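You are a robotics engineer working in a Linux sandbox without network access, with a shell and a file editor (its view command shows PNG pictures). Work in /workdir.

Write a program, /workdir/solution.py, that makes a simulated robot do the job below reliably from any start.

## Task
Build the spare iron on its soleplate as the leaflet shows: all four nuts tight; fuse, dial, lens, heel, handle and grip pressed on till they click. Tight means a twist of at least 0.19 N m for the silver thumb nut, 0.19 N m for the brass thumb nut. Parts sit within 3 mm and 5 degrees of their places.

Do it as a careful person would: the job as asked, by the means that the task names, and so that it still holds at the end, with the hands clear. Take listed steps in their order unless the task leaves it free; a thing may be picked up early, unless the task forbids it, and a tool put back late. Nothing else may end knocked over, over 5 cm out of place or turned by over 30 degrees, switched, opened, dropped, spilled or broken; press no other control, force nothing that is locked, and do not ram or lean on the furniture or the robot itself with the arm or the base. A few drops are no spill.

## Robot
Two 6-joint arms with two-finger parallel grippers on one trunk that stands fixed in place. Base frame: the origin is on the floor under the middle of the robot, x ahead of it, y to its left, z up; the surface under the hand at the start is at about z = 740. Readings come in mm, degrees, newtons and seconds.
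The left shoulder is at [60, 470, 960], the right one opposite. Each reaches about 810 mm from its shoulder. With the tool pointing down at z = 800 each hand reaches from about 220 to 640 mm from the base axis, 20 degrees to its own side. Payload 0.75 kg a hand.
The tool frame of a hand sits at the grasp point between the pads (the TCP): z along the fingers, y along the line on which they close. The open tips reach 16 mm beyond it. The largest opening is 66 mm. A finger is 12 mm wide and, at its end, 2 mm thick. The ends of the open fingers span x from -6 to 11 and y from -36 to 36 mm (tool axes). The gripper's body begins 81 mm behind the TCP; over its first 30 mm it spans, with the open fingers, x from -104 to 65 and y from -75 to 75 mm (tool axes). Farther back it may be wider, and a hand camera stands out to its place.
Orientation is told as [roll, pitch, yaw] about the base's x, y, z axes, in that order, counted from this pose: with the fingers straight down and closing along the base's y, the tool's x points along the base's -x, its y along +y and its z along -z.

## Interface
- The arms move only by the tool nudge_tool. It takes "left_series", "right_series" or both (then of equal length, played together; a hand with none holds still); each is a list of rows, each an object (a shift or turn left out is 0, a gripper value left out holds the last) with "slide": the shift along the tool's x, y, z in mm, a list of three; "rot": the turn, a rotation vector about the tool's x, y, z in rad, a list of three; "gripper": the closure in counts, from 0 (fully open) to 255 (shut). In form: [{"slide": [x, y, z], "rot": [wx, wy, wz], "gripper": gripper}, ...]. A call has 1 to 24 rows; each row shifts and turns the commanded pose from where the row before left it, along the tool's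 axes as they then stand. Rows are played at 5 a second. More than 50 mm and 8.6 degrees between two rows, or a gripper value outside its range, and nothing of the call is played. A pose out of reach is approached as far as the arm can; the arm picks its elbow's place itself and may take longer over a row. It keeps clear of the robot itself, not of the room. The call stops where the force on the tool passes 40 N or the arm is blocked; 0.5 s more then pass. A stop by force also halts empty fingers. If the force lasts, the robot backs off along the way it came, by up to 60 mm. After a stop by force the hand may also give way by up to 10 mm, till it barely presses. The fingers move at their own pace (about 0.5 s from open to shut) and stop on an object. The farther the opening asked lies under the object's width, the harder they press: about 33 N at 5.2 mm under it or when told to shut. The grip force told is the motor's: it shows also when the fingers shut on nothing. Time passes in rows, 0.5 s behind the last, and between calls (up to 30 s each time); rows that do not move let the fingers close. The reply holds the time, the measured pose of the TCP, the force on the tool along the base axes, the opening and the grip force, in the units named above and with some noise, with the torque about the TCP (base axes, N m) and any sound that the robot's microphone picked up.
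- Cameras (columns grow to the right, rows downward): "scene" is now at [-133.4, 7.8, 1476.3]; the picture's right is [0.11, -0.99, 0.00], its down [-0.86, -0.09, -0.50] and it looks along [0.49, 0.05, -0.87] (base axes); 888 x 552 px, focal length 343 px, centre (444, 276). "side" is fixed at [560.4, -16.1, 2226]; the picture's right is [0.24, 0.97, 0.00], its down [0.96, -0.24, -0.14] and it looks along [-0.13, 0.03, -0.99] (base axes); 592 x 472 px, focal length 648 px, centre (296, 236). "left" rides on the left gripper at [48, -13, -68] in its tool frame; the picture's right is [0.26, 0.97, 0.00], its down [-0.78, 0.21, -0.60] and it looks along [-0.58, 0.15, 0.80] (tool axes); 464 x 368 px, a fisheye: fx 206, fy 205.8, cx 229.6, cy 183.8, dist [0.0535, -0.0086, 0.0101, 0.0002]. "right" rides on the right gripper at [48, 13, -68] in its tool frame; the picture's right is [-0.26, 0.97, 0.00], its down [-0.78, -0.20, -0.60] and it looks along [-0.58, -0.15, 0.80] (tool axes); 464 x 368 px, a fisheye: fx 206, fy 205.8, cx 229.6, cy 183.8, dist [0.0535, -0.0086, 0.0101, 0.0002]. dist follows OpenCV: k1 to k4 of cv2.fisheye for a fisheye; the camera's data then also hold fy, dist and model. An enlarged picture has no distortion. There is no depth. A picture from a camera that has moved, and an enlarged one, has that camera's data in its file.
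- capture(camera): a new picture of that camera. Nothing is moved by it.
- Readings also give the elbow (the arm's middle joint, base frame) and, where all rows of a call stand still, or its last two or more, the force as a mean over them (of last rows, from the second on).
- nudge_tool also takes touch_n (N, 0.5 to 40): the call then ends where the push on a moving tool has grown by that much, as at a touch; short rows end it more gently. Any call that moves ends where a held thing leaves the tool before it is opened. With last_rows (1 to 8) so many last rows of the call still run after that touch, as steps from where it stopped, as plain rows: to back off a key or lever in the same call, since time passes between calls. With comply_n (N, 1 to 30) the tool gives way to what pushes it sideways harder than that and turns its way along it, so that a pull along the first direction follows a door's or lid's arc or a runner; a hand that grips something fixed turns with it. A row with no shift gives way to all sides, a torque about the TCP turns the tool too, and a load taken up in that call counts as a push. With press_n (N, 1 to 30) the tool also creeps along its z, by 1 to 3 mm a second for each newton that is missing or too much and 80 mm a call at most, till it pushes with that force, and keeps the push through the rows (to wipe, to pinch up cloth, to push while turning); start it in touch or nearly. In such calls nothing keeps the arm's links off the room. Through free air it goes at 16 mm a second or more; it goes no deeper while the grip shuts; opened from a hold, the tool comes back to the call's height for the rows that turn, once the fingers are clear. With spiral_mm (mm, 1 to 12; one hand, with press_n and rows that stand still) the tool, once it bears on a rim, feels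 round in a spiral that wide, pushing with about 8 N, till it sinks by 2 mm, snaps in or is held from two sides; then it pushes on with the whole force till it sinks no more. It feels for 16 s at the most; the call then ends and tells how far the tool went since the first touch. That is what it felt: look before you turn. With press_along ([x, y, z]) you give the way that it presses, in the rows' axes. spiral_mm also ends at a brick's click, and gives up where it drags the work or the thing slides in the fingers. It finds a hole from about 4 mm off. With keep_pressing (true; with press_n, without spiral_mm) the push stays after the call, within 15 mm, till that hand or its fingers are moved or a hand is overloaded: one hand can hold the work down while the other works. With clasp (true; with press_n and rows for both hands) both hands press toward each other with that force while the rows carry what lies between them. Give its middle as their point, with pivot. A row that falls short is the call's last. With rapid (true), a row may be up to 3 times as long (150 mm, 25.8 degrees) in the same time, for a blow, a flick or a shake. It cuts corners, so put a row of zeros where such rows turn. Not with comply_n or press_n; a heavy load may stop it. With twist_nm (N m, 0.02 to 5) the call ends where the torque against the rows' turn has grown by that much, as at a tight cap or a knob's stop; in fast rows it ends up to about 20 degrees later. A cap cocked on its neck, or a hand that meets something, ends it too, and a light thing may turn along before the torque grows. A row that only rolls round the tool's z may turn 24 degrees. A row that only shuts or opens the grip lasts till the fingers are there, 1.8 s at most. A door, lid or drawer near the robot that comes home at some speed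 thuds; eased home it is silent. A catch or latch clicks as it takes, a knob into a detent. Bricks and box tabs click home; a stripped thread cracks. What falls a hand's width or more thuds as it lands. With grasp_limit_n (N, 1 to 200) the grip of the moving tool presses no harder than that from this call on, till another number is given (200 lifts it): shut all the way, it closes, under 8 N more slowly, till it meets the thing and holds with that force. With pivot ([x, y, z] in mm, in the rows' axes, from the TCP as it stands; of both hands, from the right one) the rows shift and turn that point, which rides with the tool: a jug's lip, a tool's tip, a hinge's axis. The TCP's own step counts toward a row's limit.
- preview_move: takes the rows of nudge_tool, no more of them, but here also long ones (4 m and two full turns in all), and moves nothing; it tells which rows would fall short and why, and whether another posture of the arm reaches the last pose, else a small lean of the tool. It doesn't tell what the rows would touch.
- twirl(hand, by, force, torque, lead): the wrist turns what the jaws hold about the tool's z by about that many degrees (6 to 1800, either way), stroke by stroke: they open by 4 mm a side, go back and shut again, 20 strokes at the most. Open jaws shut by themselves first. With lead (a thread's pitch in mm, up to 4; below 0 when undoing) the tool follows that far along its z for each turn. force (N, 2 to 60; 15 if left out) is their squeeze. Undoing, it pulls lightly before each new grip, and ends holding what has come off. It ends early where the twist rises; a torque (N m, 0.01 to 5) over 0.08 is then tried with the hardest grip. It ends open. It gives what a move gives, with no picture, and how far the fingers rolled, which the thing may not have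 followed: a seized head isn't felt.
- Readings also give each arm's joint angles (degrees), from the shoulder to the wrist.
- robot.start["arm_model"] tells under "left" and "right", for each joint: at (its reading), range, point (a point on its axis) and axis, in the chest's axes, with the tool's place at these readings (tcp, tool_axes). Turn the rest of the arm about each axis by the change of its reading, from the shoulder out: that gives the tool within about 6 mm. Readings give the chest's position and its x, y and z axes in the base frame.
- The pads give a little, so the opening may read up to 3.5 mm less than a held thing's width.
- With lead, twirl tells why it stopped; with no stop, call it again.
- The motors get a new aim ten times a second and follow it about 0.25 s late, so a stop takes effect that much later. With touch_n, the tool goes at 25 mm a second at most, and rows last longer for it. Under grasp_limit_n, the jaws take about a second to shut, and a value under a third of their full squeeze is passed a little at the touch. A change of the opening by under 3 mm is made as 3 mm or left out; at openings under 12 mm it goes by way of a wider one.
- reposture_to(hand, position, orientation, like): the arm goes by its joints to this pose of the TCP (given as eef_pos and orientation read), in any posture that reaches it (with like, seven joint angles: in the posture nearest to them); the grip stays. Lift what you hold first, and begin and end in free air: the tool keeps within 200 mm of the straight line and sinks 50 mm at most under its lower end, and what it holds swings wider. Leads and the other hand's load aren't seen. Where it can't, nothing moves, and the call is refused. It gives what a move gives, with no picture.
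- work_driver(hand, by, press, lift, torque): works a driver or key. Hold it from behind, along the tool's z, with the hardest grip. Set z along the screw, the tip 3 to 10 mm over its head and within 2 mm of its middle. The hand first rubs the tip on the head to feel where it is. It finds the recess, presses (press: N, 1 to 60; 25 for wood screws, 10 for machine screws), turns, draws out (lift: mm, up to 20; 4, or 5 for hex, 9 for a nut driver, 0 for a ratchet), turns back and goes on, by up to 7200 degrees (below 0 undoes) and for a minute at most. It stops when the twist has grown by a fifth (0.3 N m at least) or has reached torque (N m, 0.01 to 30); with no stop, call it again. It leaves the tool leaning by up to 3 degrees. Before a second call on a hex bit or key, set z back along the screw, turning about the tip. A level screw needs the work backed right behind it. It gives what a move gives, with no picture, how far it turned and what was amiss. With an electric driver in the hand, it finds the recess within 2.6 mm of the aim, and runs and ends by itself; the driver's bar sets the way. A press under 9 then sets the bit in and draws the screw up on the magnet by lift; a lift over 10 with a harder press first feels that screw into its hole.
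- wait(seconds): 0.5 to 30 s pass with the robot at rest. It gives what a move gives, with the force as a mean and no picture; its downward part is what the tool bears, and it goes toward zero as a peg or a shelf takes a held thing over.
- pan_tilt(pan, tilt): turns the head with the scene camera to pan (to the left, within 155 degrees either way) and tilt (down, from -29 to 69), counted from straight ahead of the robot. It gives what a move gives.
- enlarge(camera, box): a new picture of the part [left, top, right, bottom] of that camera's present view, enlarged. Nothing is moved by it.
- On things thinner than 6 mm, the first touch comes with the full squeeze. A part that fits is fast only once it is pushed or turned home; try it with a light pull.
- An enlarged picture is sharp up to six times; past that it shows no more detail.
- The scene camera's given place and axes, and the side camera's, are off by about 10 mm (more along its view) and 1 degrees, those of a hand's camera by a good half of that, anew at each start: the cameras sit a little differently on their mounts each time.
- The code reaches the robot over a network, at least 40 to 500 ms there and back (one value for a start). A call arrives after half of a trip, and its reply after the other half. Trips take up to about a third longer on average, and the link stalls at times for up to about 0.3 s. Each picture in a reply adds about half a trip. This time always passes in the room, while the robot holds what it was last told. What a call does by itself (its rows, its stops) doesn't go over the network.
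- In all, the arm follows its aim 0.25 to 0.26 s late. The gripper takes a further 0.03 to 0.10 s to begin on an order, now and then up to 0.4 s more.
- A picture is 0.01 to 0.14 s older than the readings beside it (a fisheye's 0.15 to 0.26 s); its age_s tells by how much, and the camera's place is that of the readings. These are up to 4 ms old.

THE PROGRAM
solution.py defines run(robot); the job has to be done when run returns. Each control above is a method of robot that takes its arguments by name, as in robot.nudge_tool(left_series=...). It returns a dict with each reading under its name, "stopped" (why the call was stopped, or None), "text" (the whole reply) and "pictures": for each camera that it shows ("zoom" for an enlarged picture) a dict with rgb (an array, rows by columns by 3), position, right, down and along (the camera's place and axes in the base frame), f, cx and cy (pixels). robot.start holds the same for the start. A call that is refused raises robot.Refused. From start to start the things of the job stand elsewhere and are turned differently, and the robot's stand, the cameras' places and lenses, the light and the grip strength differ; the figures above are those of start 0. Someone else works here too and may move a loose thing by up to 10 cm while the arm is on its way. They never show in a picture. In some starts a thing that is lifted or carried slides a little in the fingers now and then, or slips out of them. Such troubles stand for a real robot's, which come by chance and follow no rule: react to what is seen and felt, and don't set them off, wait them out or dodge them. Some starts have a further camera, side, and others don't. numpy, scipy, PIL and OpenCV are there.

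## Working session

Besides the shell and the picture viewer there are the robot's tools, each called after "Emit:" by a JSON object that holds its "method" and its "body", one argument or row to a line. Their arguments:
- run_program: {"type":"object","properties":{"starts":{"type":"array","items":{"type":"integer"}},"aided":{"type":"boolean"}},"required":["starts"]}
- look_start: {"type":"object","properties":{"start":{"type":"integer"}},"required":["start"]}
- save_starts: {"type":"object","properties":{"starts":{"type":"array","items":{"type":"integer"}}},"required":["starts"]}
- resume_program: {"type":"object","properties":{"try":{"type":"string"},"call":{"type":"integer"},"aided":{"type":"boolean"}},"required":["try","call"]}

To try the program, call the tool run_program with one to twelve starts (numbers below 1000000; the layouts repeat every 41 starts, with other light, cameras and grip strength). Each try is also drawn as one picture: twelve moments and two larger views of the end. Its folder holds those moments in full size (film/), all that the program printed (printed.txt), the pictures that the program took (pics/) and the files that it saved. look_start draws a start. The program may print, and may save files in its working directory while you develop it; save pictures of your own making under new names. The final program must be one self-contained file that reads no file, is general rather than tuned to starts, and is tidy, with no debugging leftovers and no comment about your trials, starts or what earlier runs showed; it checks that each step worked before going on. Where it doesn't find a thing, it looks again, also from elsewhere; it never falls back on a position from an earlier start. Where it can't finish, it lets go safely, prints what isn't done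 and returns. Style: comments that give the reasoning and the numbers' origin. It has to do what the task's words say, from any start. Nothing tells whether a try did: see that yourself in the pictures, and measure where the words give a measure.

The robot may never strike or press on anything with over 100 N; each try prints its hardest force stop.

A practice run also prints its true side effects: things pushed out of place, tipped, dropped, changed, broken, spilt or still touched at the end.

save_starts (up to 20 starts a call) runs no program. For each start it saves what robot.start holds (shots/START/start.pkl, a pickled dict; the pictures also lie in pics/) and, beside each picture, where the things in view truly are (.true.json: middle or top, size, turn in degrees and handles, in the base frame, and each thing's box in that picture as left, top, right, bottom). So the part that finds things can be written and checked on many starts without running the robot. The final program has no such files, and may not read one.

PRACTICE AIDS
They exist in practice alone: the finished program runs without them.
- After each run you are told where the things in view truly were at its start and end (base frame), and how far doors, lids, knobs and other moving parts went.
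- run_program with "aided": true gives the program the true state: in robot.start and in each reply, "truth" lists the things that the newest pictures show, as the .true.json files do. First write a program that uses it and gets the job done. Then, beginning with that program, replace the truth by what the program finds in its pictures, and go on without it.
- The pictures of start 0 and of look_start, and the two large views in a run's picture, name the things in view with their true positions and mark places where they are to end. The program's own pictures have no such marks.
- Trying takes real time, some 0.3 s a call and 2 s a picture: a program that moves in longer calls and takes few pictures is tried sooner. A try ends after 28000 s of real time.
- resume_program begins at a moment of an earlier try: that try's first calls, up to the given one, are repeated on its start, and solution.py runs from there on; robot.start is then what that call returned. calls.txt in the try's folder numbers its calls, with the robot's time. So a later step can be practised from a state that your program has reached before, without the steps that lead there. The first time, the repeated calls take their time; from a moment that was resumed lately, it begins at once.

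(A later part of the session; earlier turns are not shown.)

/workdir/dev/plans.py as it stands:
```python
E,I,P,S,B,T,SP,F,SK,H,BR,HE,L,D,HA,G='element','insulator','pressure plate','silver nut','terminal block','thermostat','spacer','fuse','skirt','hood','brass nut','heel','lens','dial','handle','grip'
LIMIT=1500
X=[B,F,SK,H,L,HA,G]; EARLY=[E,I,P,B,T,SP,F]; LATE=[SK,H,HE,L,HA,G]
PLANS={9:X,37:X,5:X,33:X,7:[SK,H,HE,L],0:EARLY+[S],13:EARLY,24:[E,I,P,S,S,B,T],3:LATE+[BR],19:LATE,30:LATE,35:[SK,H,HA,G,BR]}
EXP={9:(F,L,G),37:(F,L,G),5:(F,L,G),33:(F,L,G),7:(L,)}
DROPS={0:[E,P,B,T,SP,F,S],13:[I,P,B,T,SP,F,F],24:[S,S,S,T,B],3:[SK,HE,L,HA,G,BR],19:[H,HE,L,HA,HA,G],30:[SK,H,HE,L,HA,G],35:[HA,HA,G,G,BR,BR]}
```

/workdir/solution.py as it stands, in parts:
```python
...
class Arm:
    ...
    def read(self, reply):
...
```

```bash
cd /workdir && cat src/70_task*
```

```text
# ---------------------------------------------------------------------------------------------------------------------
# Handling parts
# ---------------------------------------------------------------------------------------------------------------------

def is_at_jig(point):
    return abs(point[0]) < 140 and abs(point[1]) < 90


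class Hands:
    """The two arms at the bench: looking at parts, taking them and setting them down."""

    def __init__(self, robot):
        self.robot = robot
        self.arms = [Arm(robot, side) for side in ("left", "right")]
        self.scene, self.active = Scene(Head(robot)), None
        self.tried = []  # the poses at which the fingers have reached for parts
        self.handled = None  # the part last reached for
        self.held = self.grasp = None  # the part in the fingers
        self.in_hand = self.as_taken = None  # its pose in the tool's axes, now and when the fingers shut

    # Getting about ------------------------------------------------------------------------------------------------

    def prepare(self, kinds):
        """Finds the bench and a part of each of the kinds, and calibrates the arms."""
        for arm in self.arms:
            arm.start_up()
        self.scene.head.find_bench()
        unseen = self.scene.survey(kinds)
        for arm in self.arms:
            arm.base = self.scene.head.base
            self.calibrate(arm)
        for kind in unseen:
            self.search_by_hand(kind)

    def use(self, arm):
        """One arm works at a time; the other waits out of the way."""
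        if self.active not in (None, arm):
            self.go(self.active.parked)
        self.active = arm

    def go(self, goal, opening=None):
        """Takes the working arm, with what it holds, to a pose or to joint angles."""
        arm = self.active
        load = None if self.held is None else apply(self.in_hand, self.held.shape.cloud(5.0))
        travel(arm, goal if goal.ndim == 1 else arm.joints(goal), self.scene.room(self.held), load, opening)

    def view_from(self, point, distance, direction, clear=15):
        """Brings the camera to look at a point from a distance, as nearly along a direction as it can."""
        arm = self.active
        poses, q = stances(arm, np.asarray(point, float), distance)
        merit = unit(point - (poses @ arm.mount)[:, :3, 3]) @ unit(direction) - 0.02 * abs(q - arm.q).max(1)
        merit -= 0.1 * (joint_room(q) < rad(8))
        room = self.scene.room()
        for k in np.argsort(-merit):
            if room.hand_gap(poses[k], OPEN, 8) > clear:
                self.go(q[k], OPEN)
                return True
        return False

    def outward(self, point, swing=0, dip=45):
        """The direction to a point from the working arm's shoulder, swung aside and dipping by so many degrees."""
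        way = point - apply(self.active.base, self.active.shoulder[:3, 3])
        return (rot_z(math.atan2(way[1], way[0]) + rad(swing)) @ rot_y(rad(dip)))[:3, 0]

    def calibrate(self, arm):
        """Finds the camera's mount, then looks at the jig from several sides to learn where the hand truly is."""
        self.use(arm)
        point, mounted, good = np.array([-25.0 * arm.way, 0, 40]), False, 0
        for distance, swing, dip in ((280, 0, 45), (200, 50, 40), (200, -50, 40), (170, 20, 70), (200, 0, 35), (170, -30, 65)):
            if good < 4 and self.view_from(point, distance, self.outward(point, swing, dip), 15 if good else 45):
                mounted = mounted or arm.find_mount()
                good += mounted and arm.sight(self.scene.bench, [arm.look()], self.scene.screens())
        note("calibrated", arm.side, good, (arm.mount - arm.told_mount)[:3, 3])
        if good < 2:
            raise Trouble(f"the {arm.side} camera does not find its fingers and the jig")

    # Looking ------------------------------------------------------------------------------------------------------

    def views_of(self, points, margin=10):
        """An enlarged and a wide view from where the hand stands, with the arm's calibration brought up to date."""
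        arm = self.active
        arm.steady()
        views = [arm.zoom(points, margin), arm.look()]
        if self.held is not None:
            self.held.T = arm.tool() @ self.in_hand
        # Over the jig only the jig counts: the work may have shifted it, or a board.
        at_jig = is_at_jig(np.mean(points, 0))
        for stray in (1, 8) if at_jig else (1,):
            if arm.sight(self.scene.stand if at_jig else self.scene.bench, views, self.scene.screens(), 2 if stray == 1 else 6, stray):
                break
        return views

    def examine(self, part):
        """Fits a part to what the hand's camera shows. False if it is not where it was thought to be."""
        views = self.views_of(part.points(), 20)
        screens = [self.active.blinds(), *self.scene.screens(part), (SOLE, np.eye(4))]
        found = locate(views, part.shape, part.T, part.doubt, screens, 4, 0.5)
        note("examine", part, found, views)
        # A right fit has a support of 0.5 to 0.9. A poorer one of a loose part has to agree with another view.
        enough = 0.33 if part.fitted else 0.4 if part.glimpsed else 0.5
        if found.support < 0.58 and not part.fitted:  # it may lie in another way than it seemed to
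            other = Trial(views[0], self.scene, screens).try_at(part.kind, part.middle(), thorough=True)
            note("trial", part, other, views)
            other = fit(views, part.shape, other.T, doubt(2, 4), screens)
            if other.count > 60 and other.support > found.support + 0.08:
                found, enough = other, 0.5
        if found.count < 50 or found.support < 0.33 or not part.fitted and self.scene.buried(part.shape, found.T):
            return False
        if found.support < enough:
            part.T, part.glimpsed = found.T, True
            part.doubt = doubt(1.5, 5) + along_sight(part.middle(), views[0].T[:3, 3], 5)
            return False
        if not part.fitted:
            found = tell_apart(views, part.kind, found, screens, loyalty=1.0)
            part.studied |= found.evidence > 1
        part.T, part.glimpsed, part.examined = found.T, True, True
        for other in self.scene.loose():  # the fingers will pass close by its neighbours
            if other is not part and not part.fitted and np.linalg.norm(other.points() - part.middle(), axis=1).min() < 70:
                found = locate(views[::-1], other.shape, other.T, other.doubt, [screens[0], *self.scene.screens(other)], 2, 0.5)
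                note("neighbour", other, found.support, found.count, found.step[:3], np.degrees(found.step[3:]))
                if found.support > 0.45 and found.count > 60:
                    other.T = found.T
        return True

    def examine_from_about(self, part, swings=(0, 60, -60, 25)):
        """Looks at a part from one side after another, till it is seen."""
        return any(self.view_from(part.middle(), 120 + part.shape.radius, self.outward(part.middle(), swing, 50))
                   and self.examine(part) for swing in swings)

    def study(self, part):
        """Some parts' outlines hardly show on which side their holes or pins are, so these are looked for on each side."""
        for double in part.kind.doubles:
            inward = (part.T @ double)[:3, 2]
            if not part.studied and abs(inward[2]) < 0.5 and self.view_from(part.middle(), 140, inward - 0.8 * UP):
                before = part.T
                self.examine(part)
                part.studied |= before[:3, 2] @ part.T[:3, 2] < 0.5
        part.studied = True

    def lookout(self, hover):
        """A pose near the hover from which the jig shows much better past the held part, or None if there is no need."""
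        arm, room = self.active, self.scene.room(self.held)

        def worth(T):
            """The squared pixels that the edges in sight move with a mm of the hand, along the worse axis."""
            arm.wide.T = T @ arm.mount
            screens = [(fingers(arm.width), T), (self.held.shape, T @ self.in_hand), *self.scene.screens(self.held)]
            edges = Edges(arm.wide, self.scene.stand, np.eye(4), screens, 1500)
            return (edges.slopes(np.eye(4), np.zeros(3))[:, :2] ** 2).sum(0).min() if len(edges) else 0

        if worth(hover) > 35:  # enough for a third of a mm
            return None
        poses = np.array([shift(step) @ hover for step in itertools.product((0, -60, 60), (0, -70, 50), (0, 35, 70))])
        clear = np.minimum(room.hand_gap(poses, arm.width, 8), room.gap(poses @ self.in_hand, self.held.shape.cloud(5.0), 8))
        best = max([hover, *poses[(clear > 15) & (joint_room(arm.joints(poses)) > rad(3))]],
                   key=lambda T: worth(T) / (1 + np.linalg.norm(T - hover) / 150))
        note("lookout", self.held, worth(hover), worth(best), (best - hover)[:3, 3])
        return best if worth(best) > 2 * worth(hover) else None

    def look_round(self, kind=None, near=None):
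        """Surveys the table anew, with the arms out of the way. False if a part of a kind is wanted, and not found."""
        self.use(None)
        return not self.scene.survey([kind] if kind else []) or self.search_by_hand(kind, near)

    def search_by_hand(self, kind, near=None):
        """Looks for a part with the hands' cameras, all over the table but first near a point."""
        spots = [np.array([x, y, 10.0]) for x in range(-480, 481, 160) for y in (-140, 20, 180)]
        if near is not None:
            spots = [near * (1, 1, 0.5), *sorted(spots, key=lambda spot: np.linalg.norm(spot - near))]
        for spot in spots:
            self.use(self.arms[int(spot[0] > 0)])
            if self.view_from(spot, 240, self.outward(spot, 0, 75), 30):
                view = plan_view(self.views_of(spot + ring(circle(120, n=8), 0), 0)[:1], spot[:2] - 140, spot[:2] + 140)
                if not Search(view, self.scene, [self.active.blinds()]).find([kind]):
                    note("found by hand", kind, self.scene.parts[-1].middle(), self.scene.parts[-1].T[2, :3])
                    return True
        return False

    # Taking and leaving -------------------------------------------------------------------------------------------

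    def pick(self, part, route):
        """Takes a part by the route's grasp. False if a closer look calls for a new plan."""
        self.use(self.arms[route.arm])
        self.handled = part
        if not part.studied and any(abs((part.T @ double)[2, 2]) < 0.5 for double in part.kind.doubles):
            self.study(part)
            return False
        arm, grasp, planned = self.active, route.grasp, part.T
        hover = shift(0, 0, HOVER) @ part.T @ route.skew @ route.hold @ shift(0, 0, -grasp.slide)
        self.go(hover, OPEN if self.scene.room(part).hand_gap(hover, OPEN, 5) > 5 else route.width + PLAY)
        if not self.examine(part):
            if not self.examine_from_about(part):
                raise Missing(f"the {part.name} is not where it was")
            self.go(hover)
        part.doubt = doubt(1.5, 3)
        T, room = part.T @ route.skew @ route.hold, self.scene.room(part)
        rise = needed_rise(room, T, route.width, grasp.slack)[0]
        if np.linalg.norm(part.T[:3, 3] - planned[:3, 3]) > 8 or skew_between(planned, part.T) > 10 or rise > grasp.slack + 1:
            return False
        self.tried.append(T)
        T = shift(0, 0, min(rise, grasp.slack)) @ T
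        openings = np.minimum(route.width + np.array([22, 14, PLAY, LEAST_PLAY]), OPEN)
        opening = next((width for width in openings if room.hand_gap(T, width) > 0), openings[-1])
        before = T @ shift(0, 0, -grasp.slide)
        above = np.clip(part.points()[:, 2].max() - apply(before, TIP)[2], 0, 25) + 8
        arm.line(shift(0, 0, above) @ before, 80, opening=opening)
        arm.settle(shift(0, 0, above - 3) @ before, within=1.2 if opening > route.width + PLAY else 0.7)
        short = arm.lower(before, end=-0.5, stride=4)
        if grasp.slide and short < grasp.slack + 2:
            arm.line(T, 40)
            arm.settle(T)
        note("grasp", part, short, arm.offset(T), opening, np.degrees(arm.q))
        if short > grasp.slack + 2:
            self.tried += [T] * 2
            raise Trouble(f"something is in the way of the fingers at the {part.name}")
        arm.grip(0)
        note("width", part, arm.width, grasp.width)
        if not -5 < arm.width - grasp.width < 4.5 or arm.squeeze < 5:
            arm.grip(opening)
            self.tried += [T] * 2
            raise Trouble(f"the fingers did not shut on the {part.name}")
        # The fingers draw the part to the middle between them.
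        in_hand = inv(arm.tool()) @ part.T @ route.skew
        self.in_hand = self.as_taken = shift(0, -apply(in_hand @ route.hold, TIP)[1], 0) @ in_hand
        self.held, self.grasp = part, grasp
        if room.gap(part.T, part.shape.cloud(4.0), 0) < -4 and not part.kind.heavy:
            arm.draw_off(apply(self.in_hand, (0, 0, 0)), part.shape.radius)
        self.lift(30)
        self.check_hold([arm.zoom(self.held_points())])
        return True

    def held_points(self):
        return apply(self.active.tool() @ self.in_hand, self.held.shape.points)

    def holding(self):
        return self.held is not None and self.active.width > self.grasp.width - 5

    def lift(self, least):
        """Lifts the held part straight up, clear of any peg, stud or neighbour. One that does not come up is put back."""
        arm, part, level = self.active, self.held, self.active.tool()[2, 3]
        for _ in range(3):
            height = max(least, 12 - self.scene.room(part).gap(arm.tool() @ self.in_hand, part.shape.cloud(4.0), 6))
            if height <= 0 or arm.hoist(height, part.kind.weight):
                return
            if not part.kind.heavy or is_at_jig(part.middle()):
                break
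            # What the shoulder can't raise at full stretch, it can after sliding it nearer.
            arm.line(shift(-30 * self.outward(part.middle(), 0, 0)) @ arm.tool(), 40)
        arm.lower(arm.tool(), end=level - arm.tool()[2, 3] - 12, stride=6)
        self.release()
        raise Trouble(f"the {part.name} does not come up")

    def check_hold(self, views, firm=True):
        """Finds how the held part sits between the fingers. It can slide and swing only along their faces."""
        arm, part = self.active, self.held
        tool = arm.tool(views[0].q)
        part.T = tool @ self.in_hand
        if not self.holding():
            raise Missing(f"the {part.name} slipped out of the fingers")
        to_middle, best = lever(part.middle() - apply(tool, TIP)), Fit(part.T, -1)
        for slid in (2, 6, 12):
            if best.support < (0.42 if slid < 10 else 0.3):
                covariance = to_middle @ doubt((slid, 0.6, slid), (2.5, 3 * slid, 2.5), tool) @ to_middle.T
                found = locate(views, part.shape, part.T, covariance, [arm.blinds()], 2 + slid, 0.45)
                best = found if found.support > best.support + 0.12 else best
        note("hold", part, best, views)
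        if best.support > 0.28:
            part.T, self.in_hand = best.T, inv(tool) @ best.T
        elif firm and best.count > 100:
            raise Trouble(f"the {part.name} is not seen to sit in the fingers as it should")
        moved = self.in_hand @ inv(self.as_taken)
        slid = apply(moved, TIP) - TIP  # the fingers lap a part by 6 mm or more, so it has less room to slide out than aside
        if firm and (slid[2] > 5 or np.linalg.norm(slid) > 10 or np.linalg.norm(vector_of(moved)) > rad(25)):
            raise Trouble(f"the {part.name} has slid in the fingers")

    def best_twin(self, T, above, drop, ahead=()):
        """The twin of pose T at which the held part is best put down, or None. It may be let go of drop mm too high.
        ahead lists turns (degrees, clockwise) that the hand had best be able to make from there."""
        arm, twins = self.active, self.held.kind.twins
        poses = T @ twins @ inv(self.in_hand)
        rises, costs = needed_rise(self.scene.room(self.held), poses, self.grasp.width, drop)
        costs = costs + strain(arm, poses, above, 0) + 0.15 * abs(arm.joints(poses) - arm.q).max(1)
        for angle in ahead:
            costs += np.minimum(strain(arm, turn(-rad(angle) * UP, T[:3, 3]) @ poses, 0, 0), 2)
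        costs[rises > drop + 2] = np.inf
        return twins[costs.argmin()] if np.isfinite(costs.min()) else None

    def withdraw(self):
        """Lifts the hand straight up till it has room to open fully."""
        arm = self.active
        arm.rise(max(HOVER, 8 - self.scene.room().hand_gap(arm.tool(), OPEN, 4)))

    def release(self):
        """Opens the fingers no wider than there is room for, and lifts the hand clear."""
        arm, part, room = self.active, self.held, self.scene.room(self.held)
        part.T = arm.tool() @ self.in_hand
        openings = np.minimum(self.grasp.width + np.array([18, 12, PLAY, LEAST_PLAY]), OPEN)
        arm.load = 0.0
        arm.relax()  # a hand that still pushes would drop past the part as the fingers open
        arm.grip(next((width for width in openings if room.hand_gap(arm.tool(), width) > -1), openings[-1]))
        self.held = None
        if self.grasp.slide:
            arm.line(arm.tool() @ shift(0, 0, -self.grasp.slide), 60)
        self.withdraw()

    def set_down(self, rest, drop=3):
        """Sets the held part down at a resting place, from drop mm above it at most. False if the hand can't get there."""
        arm, part = self.active, self.held
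        for T in releases(part.kind, rest):
            twin = self.best_twin(T, HOVER, drop)
            if twin is not None:
                break
        else:
            return False
        self.go(shift(0, 0, 20) @ T @ twin @ inv(self.in_hand))
        self.check_hold(self.views_of(self.held_points()), firm=False)
        goal = T @ twin @ inv(self.in_hand)
        rise = needed_rise(self.scene.room(part), goal, self.grasp.width, drop)[0]
        arm.line(shift(0, 0, rise + 9) @ goal, 60)
        arm.lower(goal, end=max(rise - 1, -0.5))
        self.release()
        part.T, part.doubt = rest @ twin, doubt((2, 2, 0.4), (1, 1, 5))
        return True

    def put_aside(self, shun=None):
        """Sets the held part down on the nearest free ground (but well away from a part to shun), turned as little as
        may be, to be taken anew."""
        arm, part = self.active, self.held
        self.lift(0)
        here = arm.tool() @ self.in_hand

        def effort(T):
            tilt = min(angle_between(here[2, :3], up) for up in (T @ part.kind.twins)[:, 2, :3])
            near = shun is not None and np.linalg.norm(T[:3, 3] - shun.middle()) < part.shape.radius + shun.shape.radius + 60
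            return np.linalg.norm(T[:2, 3] - here[:2, 3]) + 300 * tilt + 1000 * near

        places = sorted(resting_places(part.kind, self.scene.room(part)), key=effort)
        if not any(self.set_down(T, drop) for drop in (3, 9) for T in places):
            raise Trouble(f"there is no place to set the {part.name} down")

    def let_go(self):
        """Frees the hand. A part that is not on its guides is put aside or, failing that, straight down."""
        if not self.held.fitted:
            try:
                return self.put_aside()
            except Trouble:
                if not self.holding():
                    raise
            arm = self.active
            gap = self.scene.room(self.held).gap(arm.tool() @ self.in_hand, self.held.shape.cloud(4.0), 0)
            arm.lower(arm.tool(), end=-gap, stride=6)
            self.held.doubt = doubt(6, 10)
        self.release()

    def make_way(self, part, goal):
        """For a part that no hand can take: has a closer look, moves the neighbour that is in the way, or shoves it."""
        self.handled = part
        if not part.examined:
            self.use(self.arms[int(part.middle()[0] > 0)])
            if not self.examine_from_about(part):
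                raise Missing(f"the {part.name} is not where it was")
            return
        others = [other for other in self.scene.loose() if other is not part]
        for other in sorted(others, key=lambda other: np.linalg.norm(other.points() - part.middle(), axis=1).min())[:4]:
            route = (plan(part, self.arms, self.scene.room(part, other), self.tried, goal)
                     and plan(other, self.arms, self.scene.room(other), self.tried))
            if route:
                note("make way", other)
                if self.pick(other, route):
                    self.put_aside(part)
                return
        self.shove(part)
        raise Missing(f"no hand can get at the {part.name}")

    def shove(self, part):
        """Draws a part nearer to the robot, or turns it, by its side, with the shut fingertips."""
        self.use(min(self.arms, key=lambda arm: np.linalg.norm(apply(arm.base, arm.shoulder[:3, 3]) - part.middle())))
        arm, found = self.active, plan_shove(part, self.active, self.scene.room(part))
        if found is not None:
            start, end, move = found
            note("shove", part, part.middle(), apply(start, TIP), apply(end, TIP), apply(move, part.middle()), np.degrees(vector_of(move)[2]))
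            self.go(shift(0, 0, HOVER) @ start, 0)
            self.views_of(part.points())
            arm.line(shift(0, 0, 10) @ start, 60)
            arm.lower(start, stride=4)
            arm.line(end, 30)
            note("shoved", part, arm.offset(end))
            arm.line(blend(end, start, 0.15), 30)
            part.T = move @ part.T
            self.withdraw()
```

```bash
cd /workdir && export OMP_NUM_THREADS=1 OPENBLAS_NUM_THREADS=1 && cat build.py && (time timeout 250 python3 dev/dry.py 0 24 | tail -8) 2>&1 | cut -c1-400 & 
cd /workdir && export OMP_NUM_THREADS=1 OPENBLAS_NUM_THREADS=1 && (time timeout 250 python3 dev/topple.py grip 1 4 0 24 | tail -12) 2>&1 | cut -c1-300; wait
```

```text
import sys,glob,os
# build.py [upto] [tail files]: concatenates src/* (+ dev tails) into solution.py
upto=sys.argv[1] if len(sys.argv)>1 else '99'
s=''.join(open(f).read() for f in sorted(glob.glob('/workdir/src/*.py')) if os.path.basename(f)[:2]<=upto)
for f in sys.argv[2:]: s+='\n\n'+open(f).read()
compile(s,'solution.py','exec'); open('/workdir/solution.py','w').write(s); print(len(s.splitlines()),'lines')
0 jig [480.  39.] 1626s 655 calls cpu 14: silver l180/0; silver l125/20; brass  l180/0; brass  r125/34; heel x2 c2.6
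24 jig [530. -11.] 1849s 734 calls cpu 16: pressu c6.5; silver l115/27; silver r125/34; termin x2; brass  l125/34; brass  r125/34; heel x2 c2.9; lens x2
load 0 min gap [32.04 34.18 35.45 60.18] median gap [ 39.45  76.96 260.76] rows [16.  31.8] jerk [2.66 4.1  7.75]
load 1 min gap [15.72 18.42 20.96 22.98] median gap [23.   24.65 34.28] rows [17.  32.5] jerk [2.58 3.69 4.98]

real	0m31.249s
user	0m30.562s
sys	0m0.446s
0 grip rest 1 [-260.  -74.   14.] ok picks 2 cost [np.float64(11.9), np.float64(0.3)] [] cpu 3
0 grip rest 1 [-270.   21.   14.] ok picks 3 cost [np.float64(15.9), np.float64(11.9), np.float64(0.3)] [] cpu 7
0 grip rest 1 [-211.   51.   14.] ok picks 3 cost [np.float64(15.9), np.float64(11.9), np.float64(0.3)] [] cpu 7
0 grip rest 1 [-216.  -42.   14.] ok picks 3 cost [np.float64(16.1), np.float64(11.9), np.float64(0.3)] [] cpu 7
24 grip rest 1 [ -70. -117.    6.] ok picks 3 cost [np.float64(16.6), np.float64(12.6), np.float64(1.0)] [] cpu 5
24 grip rest 1 [ -23. -130.    6.] ok picks 2 cost [np.float64(12.6), np.float64(1.0)] [] cpu 2
24 grip rest 1 [-190.   51.   14.] ok picks 3 cost [np.float64(17.4), np.float64(12.6), np.float64(1.0)] [] cpu 4
24 grip rest 1 [-239.   51.   14.] ok picks 3 cost [np.float64(16.6), np.float64(12.6), np.float64(1.6)] [] cpu 5

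real	0m42.540s
user	0m41.763s
sys	0m0.285s
```

```bash
cd /workdir && python3 build.py 99 dev/common.py dev/note.py dev/plans.py dev/e15.py dev/e16.py && python3 - <<'E'
import ast,builtins
s=open('solution.py').read()
g={'__name__':'x'}
exec(compile(s,'solution.py','exec'),g)
t=ast.parse(s)
# undefined global names check
import symtable
def walk(st):
    for sym in st.get_symbols():
        if sym.is_global() and sym.is_referenced() and sym.get_name() not in g and not hasattr(builtins,sym.get_name()): print('undefined',sym.get_name(),'in',st.get_name())
    for c in st.get_children(): walk(c)
walk(symtable.symtable(s,'s','exec'))
E
grep -n "class View" -A40 src/30_vision.py | head -70; pgrep -af python
```

```text
2961 lines
undefined x in top
undefined y in top
undefined half in top
undefined shape in top
undefined angle in top
undefined heading in top
undefined grasp in top
undefined cost in top
undefined width in top
undefined kind in top
undefined dx in top
undefined xs in top
undefined r in top
undefined n in top
undefined a in top
undefined self in top
undefined points in top
undefined margin in top
undefined form in top
33:class View:
34-    """A picture with its camera. The pose T (camera to world) starts as given and is corrected by what is seen."""
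35-
36-    def __init__(self, picture, gains=None):
37-        self.rgb = np.ascontiguousarray(picture["rgb"][..., :3])
38-        u, _, vt = np.linalg.svd(np.column_stack([picture["right"], picture["down"], picture["along"]]))
39-        self.T = pose(u @ vt, picture["position"])
40-        self.f = np.array([picture["f"], picture.get("fy", picture["f"])], float)
41-        self.centre = np.array([picture["cx"], picture["cy"]], float) - 0.5  # to the middles of pixels
42-        self.dist = picture["dist"] if picture.get("model") == "fisheye" else None
43-        self.size = np.array(self.rgb.shape[1::-1])
44-        self.gains = white_balance(self.rgb) if gains is None else gains
45-        self.maps, self.novel = {}, None  # novel, if set, weighs each pixel's edges
46-
47-    @functools.cached_property
48-    def smooth(self):
49-        return cv2.GaussianBlur(self.rgb * self.gains, (0, 0), 0.8)
50-
51-    def pixels(self, P):
52-        """Pixels of points given in the camera's axes."""
53-        if self.dist is None:
54-            return P[..., :2] / np.maximum(P[..., 2:], 1e-3) * self.f + self.centre
55-        r = np.maximum(np.hypot(P[..., 0], P[..., 1]), 1e-9)
56-        a = np.arctan2(r, P[..., 2])
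57-        k, s = self.dist, a * a
58-        bent = a * (1 + s * (k[0] + s * (k[1] + s * (k[2] + s * k[3]))))
59-        return P[..., :2] * (bent / r)[..., None] * self.f + self.centre
60-
61-    def project(self, points):
62-        return self.pixels(apply(inv(self.T), points))
63-
64-    def rays(self, pixels):
65-        """World directions through pixels."""
66-        p = (np.asarray(pixels, float) - self.centre) / self.f
67-        if self.dist is None:
68-            return unit(np.concatenate([p, np.ones_like(p[..., :1])], -1)) @ self.T[:3, :3].T
69-        r = np.maximum(np.linalg.norm(p, axis=-1, keepdims=True), 1e-9)
70-        a, k = r, self.dist
71-        for _ in range(8):
72-            s = a * a
73-            a = r / (1 + s * (k[0] + s * (k[1] + s * (k[2] + s * k[3]))))
```

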